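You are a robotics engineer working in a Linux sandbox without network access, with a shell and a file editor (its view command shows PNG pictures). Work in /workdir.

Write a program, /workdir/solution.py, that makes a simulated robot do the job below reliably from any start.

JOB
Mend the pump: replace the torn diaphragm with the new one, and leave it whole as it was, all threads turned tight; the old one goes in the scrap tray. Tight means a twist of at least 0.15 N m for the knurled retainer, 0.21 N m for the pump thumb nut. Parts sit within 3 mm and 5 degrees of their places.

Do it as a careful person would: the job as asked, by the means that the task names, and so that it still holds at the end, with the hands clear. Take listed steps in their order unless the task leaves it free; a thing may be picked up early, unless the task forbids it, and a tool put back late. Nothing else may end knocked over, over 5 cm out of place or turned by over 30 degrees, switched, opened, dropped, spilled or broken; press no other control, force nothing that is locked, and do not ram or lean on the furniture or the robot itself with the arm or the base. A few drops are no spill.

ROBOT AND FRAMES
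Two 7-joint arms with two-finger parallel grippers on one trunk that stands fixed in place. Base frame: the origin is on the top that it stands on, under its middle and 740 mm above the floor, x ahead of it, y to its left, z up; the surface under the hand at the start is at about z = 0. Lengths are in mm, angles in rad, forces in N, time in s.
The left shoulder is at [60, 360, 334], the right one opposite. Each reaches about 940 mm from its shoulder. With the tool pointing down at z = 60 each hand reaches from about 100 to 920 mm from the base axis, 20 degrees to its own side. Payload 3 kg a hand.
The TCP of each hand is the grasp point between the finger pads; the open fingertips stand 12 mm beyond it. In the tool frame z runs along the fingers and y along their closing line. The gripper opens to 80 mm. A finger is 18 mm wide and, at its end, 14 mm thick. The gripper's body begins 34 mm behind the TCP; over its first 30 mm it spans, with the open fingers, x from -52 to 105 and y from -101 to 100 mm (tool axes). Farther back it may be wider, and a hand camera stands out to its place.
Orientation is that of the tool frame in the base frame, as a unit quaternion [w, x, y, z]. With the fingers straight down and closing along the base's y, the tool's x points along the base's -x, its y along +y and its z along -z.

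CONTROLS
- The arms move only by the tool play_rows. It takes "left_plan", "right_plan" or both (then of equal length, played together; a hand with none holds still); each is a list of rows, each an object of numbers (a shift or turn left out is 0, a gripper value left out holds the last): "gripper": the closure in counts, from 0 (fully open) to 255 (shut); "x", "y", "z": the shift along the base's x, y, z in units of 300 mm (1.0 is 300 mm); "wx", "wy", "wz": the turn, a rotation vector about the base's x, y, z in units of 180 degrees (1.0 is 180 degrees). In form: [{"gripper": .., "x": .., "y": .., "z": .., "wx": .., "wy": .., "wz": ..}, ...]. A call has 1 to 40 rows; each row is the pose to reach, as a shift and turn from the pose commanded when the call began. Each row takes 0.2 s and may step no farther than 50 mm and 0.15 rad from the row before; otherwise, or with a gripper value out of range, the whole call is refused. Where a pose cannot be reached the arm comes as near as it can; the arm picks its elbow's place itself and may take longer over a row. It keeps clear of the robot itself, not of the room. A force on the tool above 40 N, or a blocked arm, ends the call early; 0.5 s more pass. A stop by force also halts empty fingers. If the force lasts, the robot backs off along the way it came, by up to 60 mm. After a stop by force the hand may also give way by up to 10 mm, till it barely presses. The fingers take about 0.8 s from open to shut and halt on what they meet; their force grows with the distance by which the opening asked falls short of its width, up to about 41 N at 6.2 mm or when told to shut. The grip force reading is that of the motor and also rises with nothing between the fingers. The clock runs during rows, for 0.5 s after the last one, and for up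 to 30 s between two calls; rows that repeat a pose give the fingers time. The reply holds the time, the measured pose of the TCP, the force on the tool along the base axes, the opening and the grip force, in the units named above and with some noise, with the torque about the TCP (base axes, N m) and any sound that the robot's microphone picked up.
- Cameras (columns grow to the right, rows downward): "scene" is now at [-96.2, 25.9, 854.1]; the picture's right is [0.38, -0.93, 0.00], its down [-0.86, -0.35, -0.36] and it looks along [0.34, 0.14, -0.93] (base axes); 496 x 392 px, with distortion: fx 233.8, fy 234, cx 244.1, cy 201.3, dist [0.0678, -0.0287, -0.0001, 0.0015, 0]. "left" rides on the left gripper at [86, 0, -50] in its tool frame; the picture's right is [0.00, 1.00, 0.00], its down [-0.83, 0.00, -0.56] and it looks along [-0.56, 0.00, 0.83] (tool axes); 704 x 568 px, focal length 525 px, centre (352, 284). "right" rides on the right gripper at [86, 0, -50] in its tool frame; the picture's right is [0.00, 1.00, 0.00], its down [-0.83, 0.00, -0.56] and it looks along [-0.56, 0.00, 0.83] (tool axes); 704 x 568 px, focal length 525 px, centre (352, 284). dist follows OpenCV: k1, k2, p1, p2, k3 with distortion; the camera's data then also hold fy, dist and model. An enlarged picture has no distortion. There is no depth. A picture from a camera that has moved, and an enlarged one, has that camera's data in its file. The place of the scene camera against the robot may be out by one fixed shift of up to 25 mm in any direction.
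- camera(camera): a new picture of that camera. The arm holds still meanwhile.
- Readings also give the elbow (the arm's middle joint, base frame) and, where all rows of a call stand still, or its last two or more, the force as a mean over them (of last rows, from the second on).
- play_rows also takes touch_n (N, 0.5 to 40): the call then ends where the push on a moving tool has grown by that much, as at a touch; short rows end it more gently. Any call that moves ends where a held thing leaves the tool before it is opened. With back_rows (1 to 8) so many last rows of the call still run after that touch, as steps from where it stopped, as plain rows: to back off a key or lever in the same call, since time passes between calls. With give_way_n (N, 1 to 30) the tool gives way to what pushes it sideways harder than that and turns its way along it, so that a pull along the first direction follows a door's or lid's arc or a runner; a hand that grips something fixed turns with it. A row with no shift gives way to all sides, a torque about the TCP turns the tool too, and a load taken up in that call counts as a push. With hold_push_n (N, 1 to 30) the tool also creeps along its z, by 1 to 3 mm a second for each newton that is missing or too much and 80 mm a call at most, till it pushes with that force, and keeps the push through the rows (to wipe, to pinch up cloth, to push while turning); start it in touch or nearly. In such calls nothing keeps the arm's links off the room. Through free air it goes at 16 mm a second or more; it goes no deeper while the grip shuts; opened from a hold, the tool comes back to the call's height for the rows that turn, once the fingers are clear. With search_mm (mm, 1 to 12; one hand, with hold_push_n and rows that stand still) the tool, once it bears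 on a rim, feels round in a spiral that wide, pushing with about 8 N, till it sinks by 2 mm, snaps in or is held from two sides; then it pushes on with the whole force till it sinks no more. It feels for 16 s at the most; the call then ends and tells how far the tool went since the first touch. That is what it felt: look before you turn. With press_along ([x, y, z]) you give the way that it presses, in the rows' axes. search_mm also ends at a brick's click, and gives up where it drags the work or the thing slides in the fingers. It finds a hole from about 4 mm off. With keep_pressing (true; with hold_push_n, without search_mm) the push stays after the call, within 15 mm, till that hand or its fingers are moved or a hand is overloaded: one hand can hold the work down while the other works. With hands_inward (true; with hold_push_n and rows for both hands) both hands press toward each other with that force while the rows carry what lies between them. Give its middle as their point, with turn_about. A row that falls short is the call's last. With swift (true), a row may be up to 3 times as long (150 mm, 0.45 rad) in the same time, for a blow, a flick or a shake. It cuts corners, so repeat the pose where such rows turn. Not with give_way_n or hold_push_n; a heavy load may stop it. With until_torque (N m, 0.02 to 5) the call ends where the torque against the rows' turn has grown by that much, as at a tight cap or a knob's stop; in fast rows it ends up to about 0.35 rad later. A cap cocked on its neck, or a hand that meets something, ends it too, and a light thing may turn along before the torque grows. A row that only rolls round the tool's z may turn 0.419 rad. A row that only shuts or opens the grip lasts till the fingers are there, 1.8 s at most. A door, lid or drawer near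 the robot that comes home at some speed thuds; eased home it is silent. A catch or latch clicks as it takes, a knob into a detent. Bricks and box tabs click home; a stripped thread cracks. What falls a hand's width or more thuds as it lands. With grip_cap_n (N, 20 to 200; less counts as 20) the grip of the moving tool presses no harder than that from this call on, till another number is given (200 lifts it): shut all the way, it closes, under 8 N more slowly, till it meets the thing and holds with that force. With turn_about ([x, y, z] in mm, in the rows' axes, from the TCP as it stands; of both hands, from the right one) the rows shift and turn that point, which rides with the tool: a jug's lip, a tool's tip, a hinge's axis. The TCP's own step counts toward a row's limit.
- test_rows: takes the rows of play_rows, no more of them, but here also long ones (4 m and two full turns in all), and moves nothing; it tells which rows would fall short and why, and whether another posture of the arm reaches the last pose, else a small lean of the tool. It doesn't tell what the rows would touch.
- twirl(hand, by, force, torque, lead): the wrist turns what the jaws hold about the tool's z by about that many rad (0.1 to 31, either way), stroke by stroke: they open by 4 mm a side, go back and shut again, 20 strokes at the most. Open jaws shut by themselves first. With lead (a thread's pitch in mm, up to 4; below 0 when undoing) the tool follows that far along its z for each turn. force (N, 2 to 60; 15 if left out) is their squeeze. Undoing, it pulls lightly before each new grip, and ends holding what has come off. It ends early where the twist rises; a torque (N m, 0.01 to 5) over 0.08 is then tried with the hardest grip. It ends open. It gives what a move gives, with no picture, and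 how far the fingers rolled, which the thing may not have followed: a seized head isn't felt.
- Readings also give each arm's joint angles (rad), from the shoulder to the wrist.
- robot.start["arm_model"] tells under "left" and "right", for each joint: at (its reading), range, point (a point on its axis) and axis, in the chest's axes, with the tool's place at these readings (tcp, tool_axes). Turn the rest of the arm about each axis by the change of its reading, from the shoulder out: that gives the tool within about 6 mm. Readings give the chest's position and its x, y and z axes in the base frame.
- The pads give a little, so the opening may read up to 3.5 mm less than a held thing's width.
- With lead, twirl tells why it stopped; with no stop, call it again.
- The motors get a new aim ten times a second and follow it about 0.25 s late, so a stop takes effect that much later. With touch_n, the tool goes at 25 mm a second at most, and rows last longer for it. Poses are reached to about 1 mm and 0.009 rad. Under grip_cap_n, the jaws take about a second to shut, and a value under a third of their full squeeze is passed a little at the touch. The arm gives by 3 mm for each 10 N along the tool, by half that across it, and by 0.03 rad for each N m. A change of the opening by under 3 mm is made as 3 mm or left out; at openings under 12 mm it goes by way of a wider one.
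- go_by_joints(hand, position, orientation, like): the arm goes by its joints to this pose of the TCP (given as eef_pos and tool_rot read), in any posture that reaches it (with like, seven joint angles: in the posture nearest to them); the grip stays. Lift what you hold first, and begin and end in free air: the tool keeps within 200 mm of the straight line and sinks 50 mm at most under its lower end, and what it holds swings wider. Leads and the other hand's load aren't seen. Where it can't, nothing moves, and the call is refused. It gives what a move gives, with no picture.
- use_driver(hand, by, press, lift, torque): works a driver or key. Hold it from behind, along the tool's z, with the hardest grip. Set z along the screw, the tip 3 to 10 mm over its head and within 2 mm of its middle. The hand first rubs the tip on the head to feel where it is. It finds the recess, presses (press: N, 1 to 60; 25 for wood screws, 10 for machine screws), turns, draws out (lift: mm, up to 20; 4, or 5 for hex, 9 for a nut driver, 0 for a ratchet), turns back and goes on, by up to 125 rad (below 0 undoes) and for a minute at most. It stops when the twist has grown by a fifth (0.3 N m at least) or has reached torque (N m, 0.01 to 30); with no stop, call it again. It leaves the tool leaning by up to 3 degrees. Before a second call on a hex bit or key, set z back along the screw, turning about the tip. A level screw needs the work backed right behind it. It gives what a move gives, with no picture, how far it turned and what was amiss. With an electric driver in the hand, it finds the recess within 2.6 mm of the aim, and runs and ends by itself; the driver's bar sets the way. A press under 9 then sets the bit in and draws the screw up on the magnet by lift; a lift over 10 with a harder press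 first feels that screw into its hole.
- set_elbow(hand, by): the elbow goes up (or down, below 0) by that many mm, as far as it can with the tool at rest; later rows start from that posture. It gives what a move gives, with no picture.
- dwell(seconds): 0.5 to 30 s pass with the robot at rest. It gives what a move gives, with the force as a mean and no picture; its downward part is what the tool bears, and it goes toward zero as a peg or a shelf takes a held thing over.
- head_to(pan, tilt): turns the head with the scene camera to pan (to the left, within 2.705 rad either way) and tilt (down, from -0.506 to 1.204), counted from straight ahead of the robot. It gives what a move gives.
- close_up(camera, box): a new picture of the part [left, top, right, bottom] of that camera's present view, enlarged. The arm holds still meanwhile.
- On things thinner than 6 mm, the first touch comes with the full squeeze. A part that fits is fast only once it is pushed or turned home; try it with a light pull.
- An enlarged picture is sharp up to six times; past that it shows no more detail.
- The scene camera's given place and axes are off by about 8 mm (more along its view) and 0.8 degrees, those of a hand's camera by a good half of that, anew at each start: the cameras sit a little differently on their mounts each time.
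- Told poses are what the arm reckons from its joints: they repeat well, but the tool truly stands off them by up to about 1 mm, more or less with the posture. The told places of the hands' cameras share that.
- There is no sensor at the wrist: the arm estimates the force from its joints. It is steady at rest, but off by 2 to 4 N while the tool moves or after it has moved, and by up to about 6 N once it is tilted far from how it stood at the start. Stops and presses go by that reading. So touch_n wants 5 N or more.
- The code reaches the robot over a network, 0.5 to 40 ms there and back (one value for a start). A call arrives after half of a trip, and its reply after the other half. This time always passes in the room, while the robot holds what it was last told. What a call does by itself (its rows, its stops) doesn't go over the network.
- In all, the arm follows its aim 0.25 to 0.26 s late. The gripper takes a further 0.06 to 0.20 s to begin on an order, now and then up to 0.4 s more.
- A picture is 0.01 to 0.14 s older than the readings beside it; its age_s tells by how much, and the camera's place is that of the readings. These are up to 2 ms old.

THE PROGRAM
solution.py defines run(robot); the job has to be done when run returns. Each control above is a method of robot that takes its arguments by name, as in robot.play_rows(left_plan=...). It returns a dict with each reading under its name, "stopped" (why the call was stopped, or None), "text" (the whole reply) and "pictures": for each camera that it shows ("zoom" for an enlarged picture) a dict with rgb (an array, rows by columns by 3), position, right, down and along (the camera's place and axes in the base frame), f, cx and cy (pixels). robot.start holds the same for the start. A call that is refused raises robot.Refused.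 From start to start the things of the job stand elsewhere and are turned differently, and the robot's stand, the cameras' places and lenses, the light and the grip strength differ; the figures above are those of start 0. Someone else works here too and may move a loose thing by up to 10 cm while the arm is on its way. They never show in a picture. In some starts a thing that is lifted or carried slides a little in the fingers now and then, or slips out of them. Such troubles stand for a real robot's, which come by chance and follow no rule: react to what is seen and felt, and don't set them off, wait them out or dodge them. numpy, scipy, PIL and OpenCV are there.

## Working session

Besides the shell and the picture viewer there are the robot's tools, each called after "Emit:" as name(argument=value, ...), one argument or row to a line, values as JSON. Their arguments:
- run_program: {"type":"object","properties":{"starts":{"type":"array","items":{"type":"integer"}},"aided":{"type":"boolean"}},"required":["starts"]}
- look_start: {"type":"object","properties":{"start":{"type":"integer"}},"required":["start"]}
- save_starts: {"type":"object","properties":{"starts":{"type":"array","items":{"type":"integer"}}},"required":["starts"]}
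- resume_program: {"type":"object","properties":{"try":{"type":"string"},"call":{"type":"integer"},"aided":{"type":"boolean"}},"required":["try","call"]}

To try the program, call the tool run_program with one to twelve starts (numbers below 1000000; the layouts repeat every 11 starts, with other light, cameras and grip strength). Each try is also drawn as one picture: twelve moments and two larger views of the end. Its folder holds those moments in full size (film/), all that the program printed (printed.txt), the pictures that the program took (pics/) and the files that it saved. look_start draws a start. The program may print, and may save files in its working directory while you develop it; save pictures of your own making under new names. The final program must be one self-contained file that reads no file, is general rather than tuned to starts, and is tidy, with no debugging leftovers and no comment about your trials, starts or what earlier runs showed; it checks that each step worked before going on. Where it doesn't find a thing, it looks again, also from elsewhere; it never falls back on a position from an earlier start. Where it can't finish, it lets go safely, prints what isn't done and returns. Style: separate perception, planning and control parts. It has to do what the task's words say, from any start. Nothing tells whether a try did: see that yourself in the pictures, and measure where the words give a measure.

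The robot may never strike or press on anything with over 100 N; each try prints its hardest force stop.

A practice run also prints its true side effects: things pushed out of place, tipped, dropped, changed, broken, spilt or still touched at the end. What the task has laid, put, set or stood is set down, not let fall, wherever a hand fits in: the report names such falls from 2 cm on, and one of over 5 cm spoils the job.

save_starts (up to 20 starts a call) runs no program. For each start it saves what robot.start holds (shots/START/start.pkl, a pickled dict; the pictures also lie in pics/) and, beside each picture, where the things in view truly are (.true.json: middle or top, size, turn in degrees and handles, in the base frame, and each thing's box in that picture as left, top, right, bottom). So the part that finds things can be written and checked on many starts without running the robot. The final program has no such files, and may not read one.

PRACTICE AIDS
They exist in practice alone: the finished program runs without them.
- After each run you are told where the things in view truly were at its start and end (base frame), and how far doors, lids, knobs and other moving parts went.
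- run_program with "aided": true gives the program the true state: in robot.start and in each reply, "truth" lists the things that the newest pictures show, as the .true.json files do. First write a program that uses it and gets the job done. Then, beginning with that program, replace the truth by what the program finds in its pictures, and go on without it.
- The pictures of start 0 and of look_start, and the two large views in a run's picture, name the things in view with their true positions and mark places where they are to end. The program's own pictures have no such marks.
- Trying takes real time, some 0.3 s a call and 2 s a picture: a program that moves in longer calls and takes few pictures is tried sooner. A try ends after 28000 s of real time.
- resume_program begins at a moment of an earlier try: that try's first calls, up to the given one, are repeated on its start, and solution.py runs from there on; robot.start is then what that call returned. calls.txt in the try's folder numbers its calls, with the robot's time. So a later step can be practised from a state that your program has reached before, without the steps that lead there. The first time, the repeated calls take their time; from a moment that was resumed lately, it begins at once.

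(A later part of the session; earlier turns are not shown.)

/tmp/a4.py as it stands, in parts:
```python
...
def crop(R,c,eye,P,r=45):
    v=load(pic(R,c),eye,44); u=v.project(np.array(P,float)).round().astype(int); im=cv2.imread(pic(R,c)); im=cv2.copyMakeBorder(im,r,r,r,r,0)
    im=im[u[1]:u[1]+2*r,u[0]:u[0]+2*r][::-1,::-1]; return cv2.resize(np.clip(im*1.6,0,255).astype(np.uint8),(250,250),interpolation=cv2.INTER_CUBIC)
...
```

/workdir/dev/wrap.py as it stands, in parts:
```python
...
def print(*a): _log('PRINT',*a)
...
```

View /workdir/runs/041_start164/film.png

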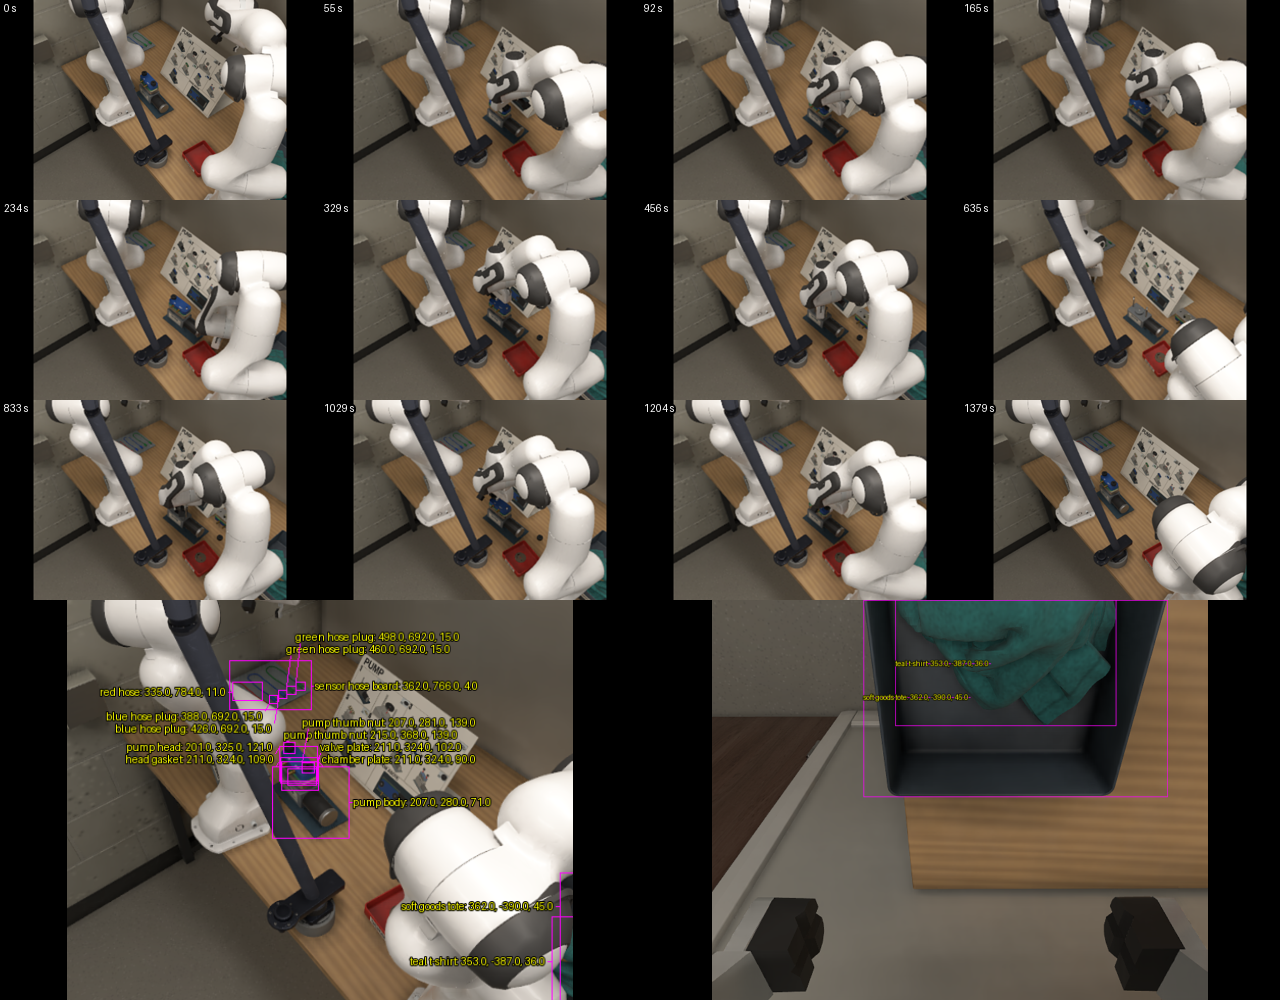

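```bash
cd /workdir; python3 - <<'E'
from PIL import Image, ImageDraw
import glob
ss=list(range(158,170))
W,H=506,400
for k in range(2):
    m=Image.new('RGB',(W*3,H*2))
    for i,s in enumerate(ss[6*k:6*k+6]):
        im=Image.open(f'runs/041_start{s}/film.png').convert('RGB').crop((67,600,573,1000))
        ImageDraw.Draw(im).text((4,4),str(s),fill=(255,255,255))
        m.paste(im,((i%3)*W,(i//3)*H))
    m.save(f'/tmp/end{k}.png')
E
```

```text
(no output)
```

View /tmp/end0.png

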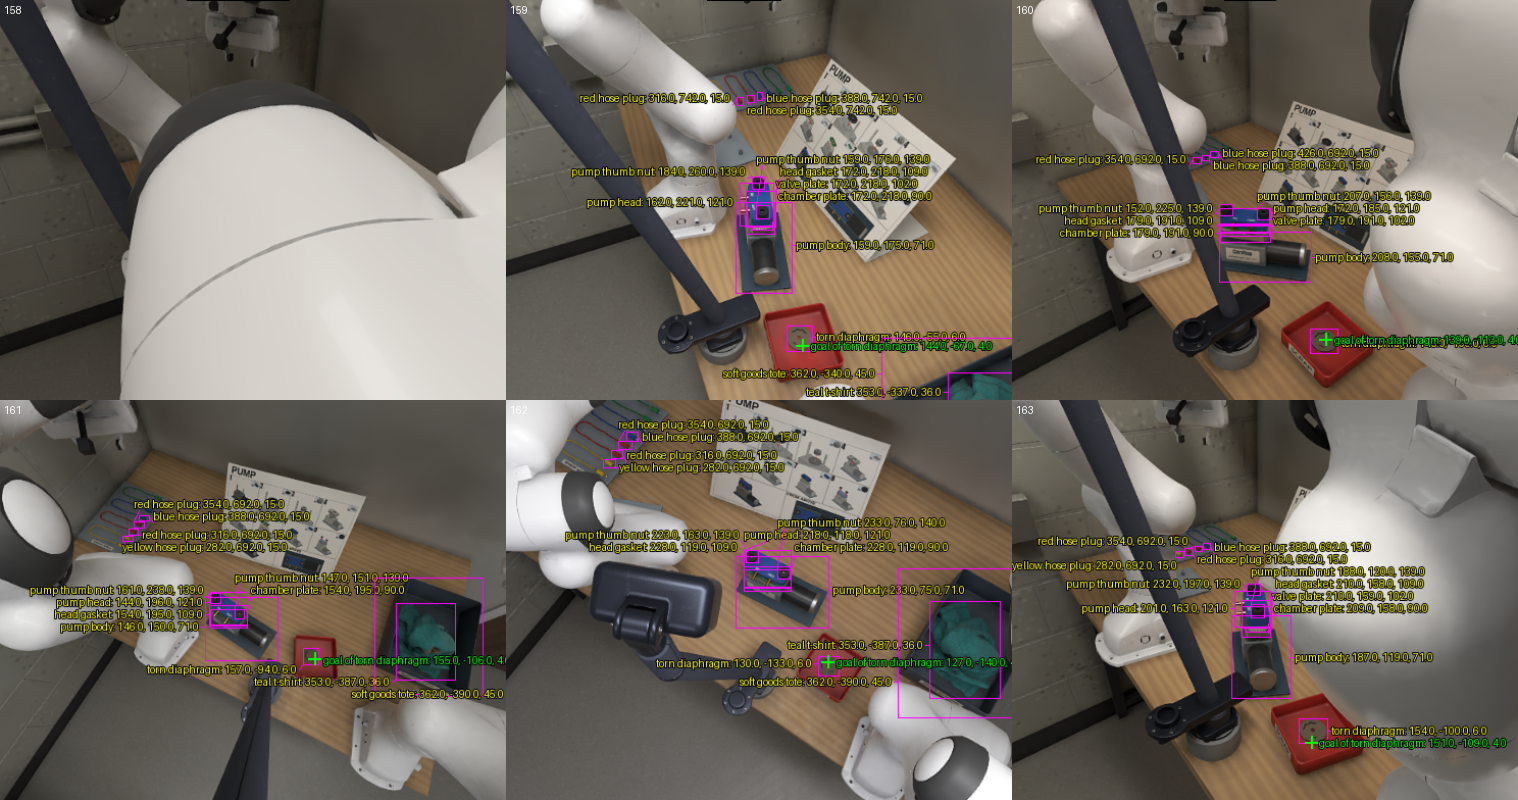

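View /tmp/end1.png

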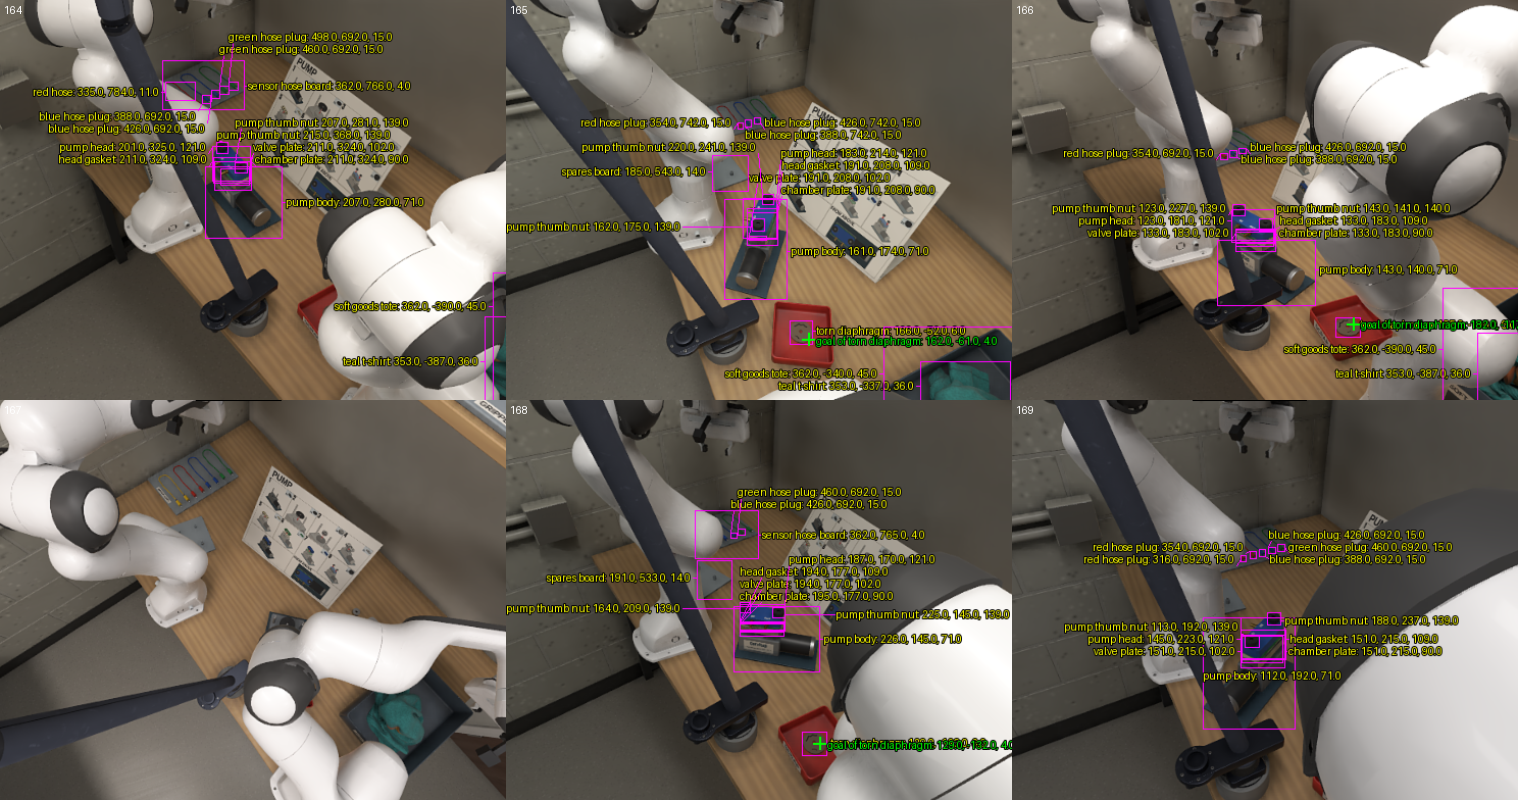

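View /workdir/runs/041_start158/film.png

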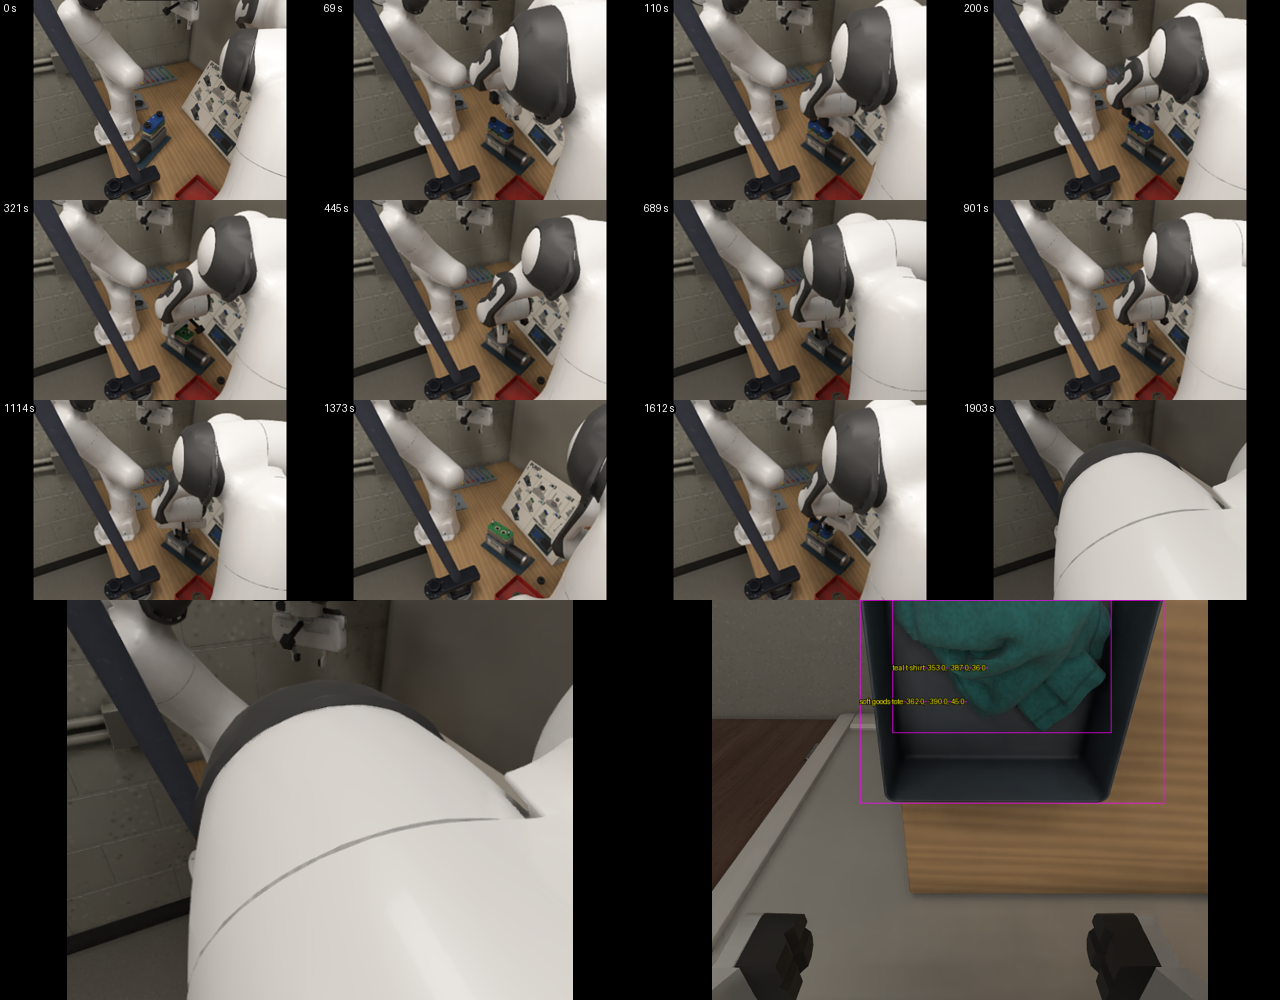

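View /workdir/runs/041_start169/film.png

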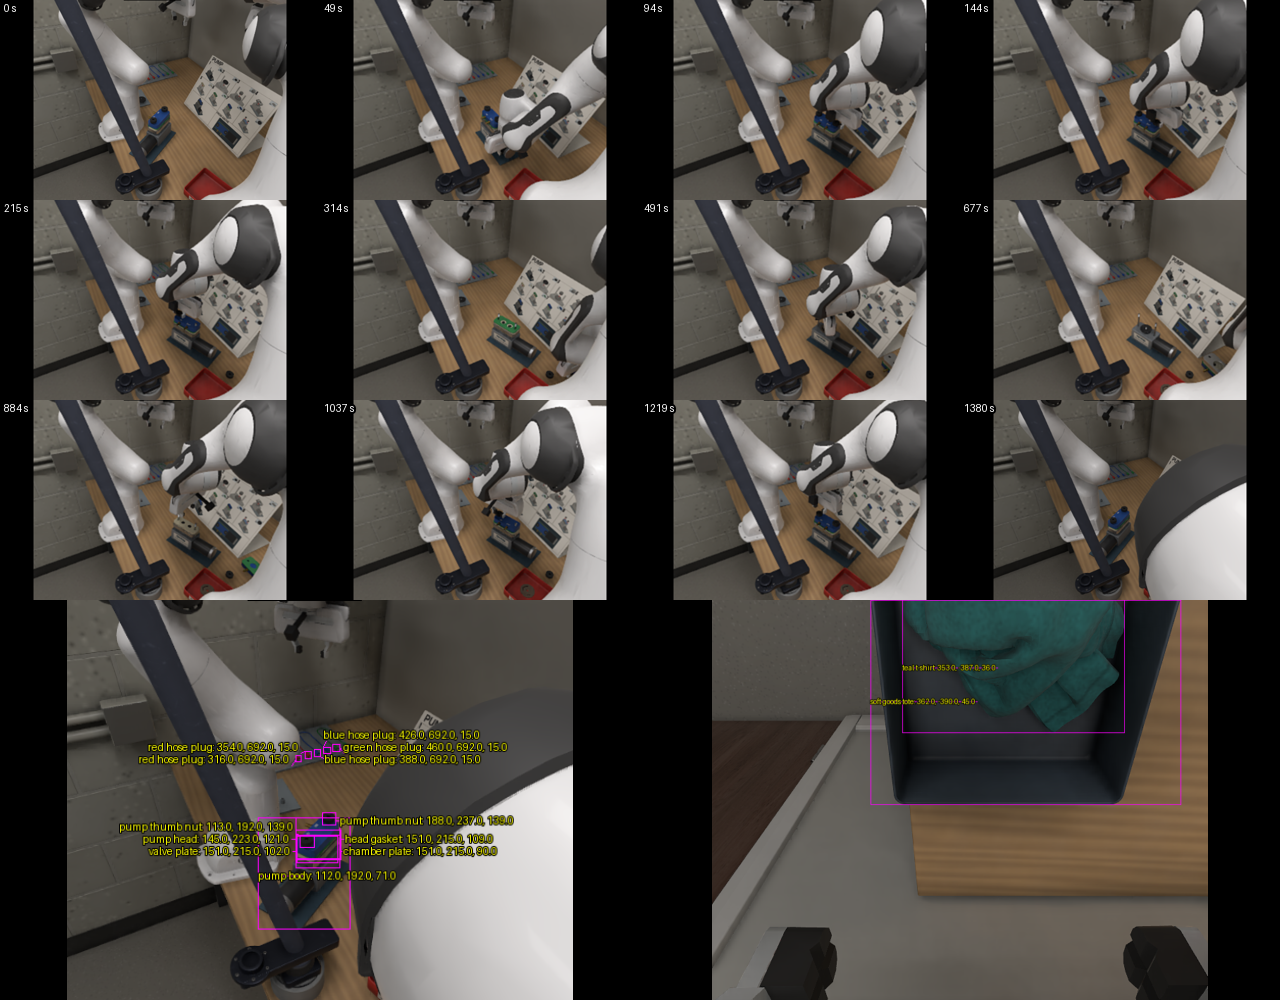

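```bash
cd /workdir; cmp solution.py runs/041_start169/solution.py && cmp solution.py runs/040_start146/solution.py && echo "solution.py is the tested build"; python3 -c "import ast;ast.parse(open('solution.py').read());print('parses')"; cat runs/041_start158/printed.txt; for s in $(seq 146 157); do echo "== $s: $(cat runs/040_start$s/printed.txt | tr '\n' '|' | cut -c1-400)"; done; for s in 162 163 165 167; do echo "== $s"; cat runs/041_start$s/printed.txt | cut -c1-200; done
```

```text
solution.py is the tested build
parses
Trouble: the right arm did not get there: stopped in row 3 (right hand): the force on the tool passed its limit at 40 N (the readings are from after the stop); the commanded pose is now the measured one.
Trouble: the retainer slipped out of the fingers.
Trouble: the retainer is held askew.
Trouble: the chamber plate slipped out of the fingers.
Trouble: the chamber plate has shifted in the fingers.
Trouble: the thumb nut is not as expected.
Trouble: the right arm did not get there: stopped in row 5 (right hand): the force on the tool passed its limit at 40 N (the readings are from after the stop); the commanded pose is now the measured one.
Trouble: the right arm did not get there: out of reach.
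Trouble: the right arm did not get there: out of reach.
The pump is mended.
== 146: The pump is mended.|
== 147: The pump is mended.|
== 148: The pump is mended.|
== 149: The pump is mended.|
== 150: The pump is mended.|
== 151: The pump is mended.|
== 152: Trouble: the fingers shut to 20 mm, not 28 mm.|The pump is mended.|
== 153: Trouble: the fingers shut to 18 mm, not 26 mm.|Trouble: the fingers met something on their way down.|Trouble: the fingers met something on their way down.|Trouble: the fingers met something on their way down.|Trouble: the retainer is held askew.|The pump is mended.|
== 154: Trouble: the chamber plate slipped out of the fingers.|The pump is mended.|
== 155: The pump is mended.|
== 156: Trouble: the right arm did not get there: stopped in row 3 (right hand): the force on the tool passed its limit at 40 N (the readings are from after the stop); the commanded pose is now the measured one.|The pump is mended.|
== 157: Trouble: the fingers shut to 18 mm, not 26 mm.|The pump is mended.|
== 162
Trouble: the thumb nut slipped out of the fingers.
Trouble: the thumb nut may not stand upright yet.
Trouble: the chamber plate slipped out of the fingers.
The pump is mended.
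== 163
Trouble: the retainer slipped out of the fingers.
The pump is mended.
== 165
Trouble: the fingers shut to 18 mm, not 26 mm.
Trouble: the chamber plate slipped out of the fingers.
The pump is mended.
== 167
Trouble: the retainer slipped out of the fingers.
Trouble: the retainer slipped out of the fingers.
Trouble: the retainer may not stand upright yet.
Trouble: the retainer may not stand upright yet.
Trouble: the retainer did not meet its thread.
Trouble: the retainer did not meet its thread.
Trouble: the retainer did not meet its thread.
Trouble: the right arm did not change its posture: stopped (right hand): the arm was blocked (hand on something outside); the commanded pose is now the measured one.
Trouble: the right arm did not change its posture: stopped (right hand): the arm was blocked (hand on something outside); the commanded pose is now the measured one.
Trouble: the retainer does not get tight.
Trouble: the right arm did not change its posture: stopped (right hand): the force on the tool passed its limit at 40 N (the readings are from after the stop); the commanded pose is now the measured o
Trouble: the right arm did not change its posture: stopped (right hand): the force on the tool passed its limit at 40 N (the readings are from after the stop); the commanded pose is now the measured o
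Trouble: the retainer slipped out of the fingers.
Trouble: the retainer did not meet its thread.
Trouble: the retainer did not meet its thread.
Trouble: the retainer did not meet its thread.
Trouble: the retainer did not meet its thread.
Trouble: the retainer did not meet its thread.
Trouble: the retainer did not meet its thread.
Trouble: the retainer did not meet its thread.
Giving up: that went wrong too often.  Not done: fit the retainer; fit the chamber plate; fit the valve plate; fit the head gasket; fit the pump head; fit the thumb nut; fit the thumb nut; check the t
```

```bash
cd /workdir; python3 - <<'E'
from PIL import Image, ImageDraw
import glob,os
fs=sorted(glob.glob('runs/041_start158/pics/*.png'),key=lambda f:int(os.path.basename(f).split('_')[0]))
print(len(fs),[os.path.basename(f) for f in fs[-9:]])
m=Image.new('RGB',(470*3,380*3))
for i,f in enumerate(fs[-9:]):
    im=Image.open(f).convert('RGB').resize((470,380)); ImageDraw.Draw(im).text((4,4),os.path.basename(f),fill=(255,255,0))
    m.paste(im,((i%3)*470,(i//3)*380))
m.save('/tmp/l158.png')
E
tail -3 runs/041_start158/calls.txt | cut -c1-160
```

```text
96 ['924_right.png', '937_right.png', '942_right.png', '964_right.png', '969_right.png', '990_right.png', '1015_right.png', '1038_right.png', '1062_right.png']
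1002 1898.5 s set_elbow
1003 1898.6 s test_rows
1004 1902.5 s play_rows
```

View /tmp/l158.png

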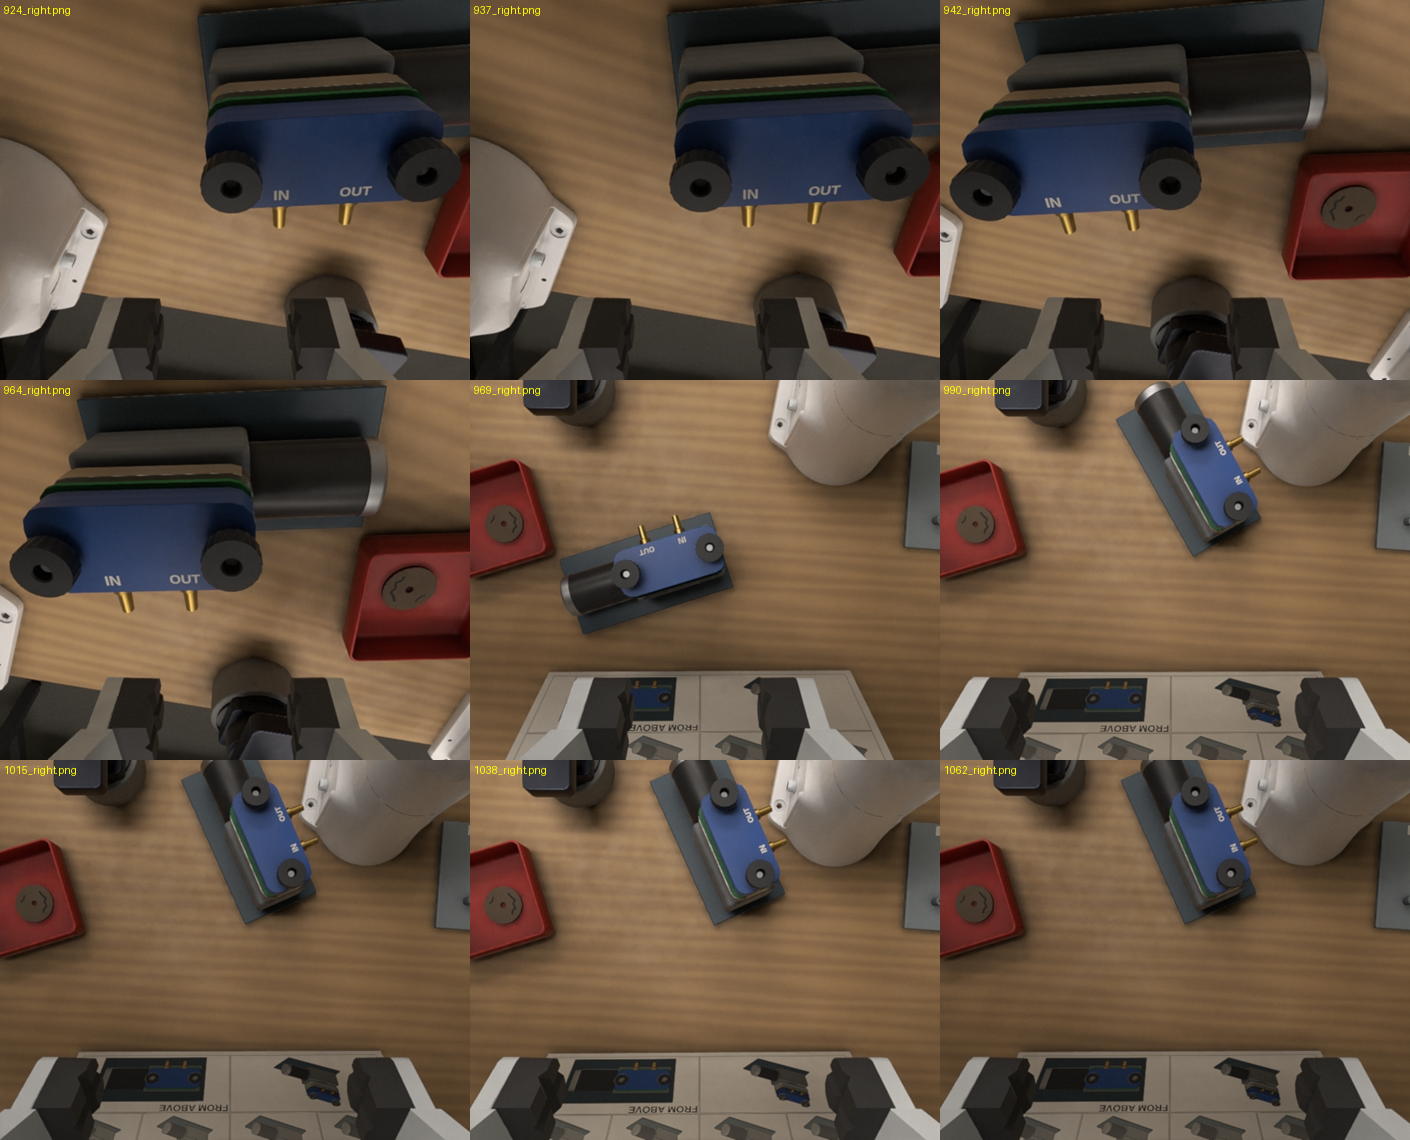

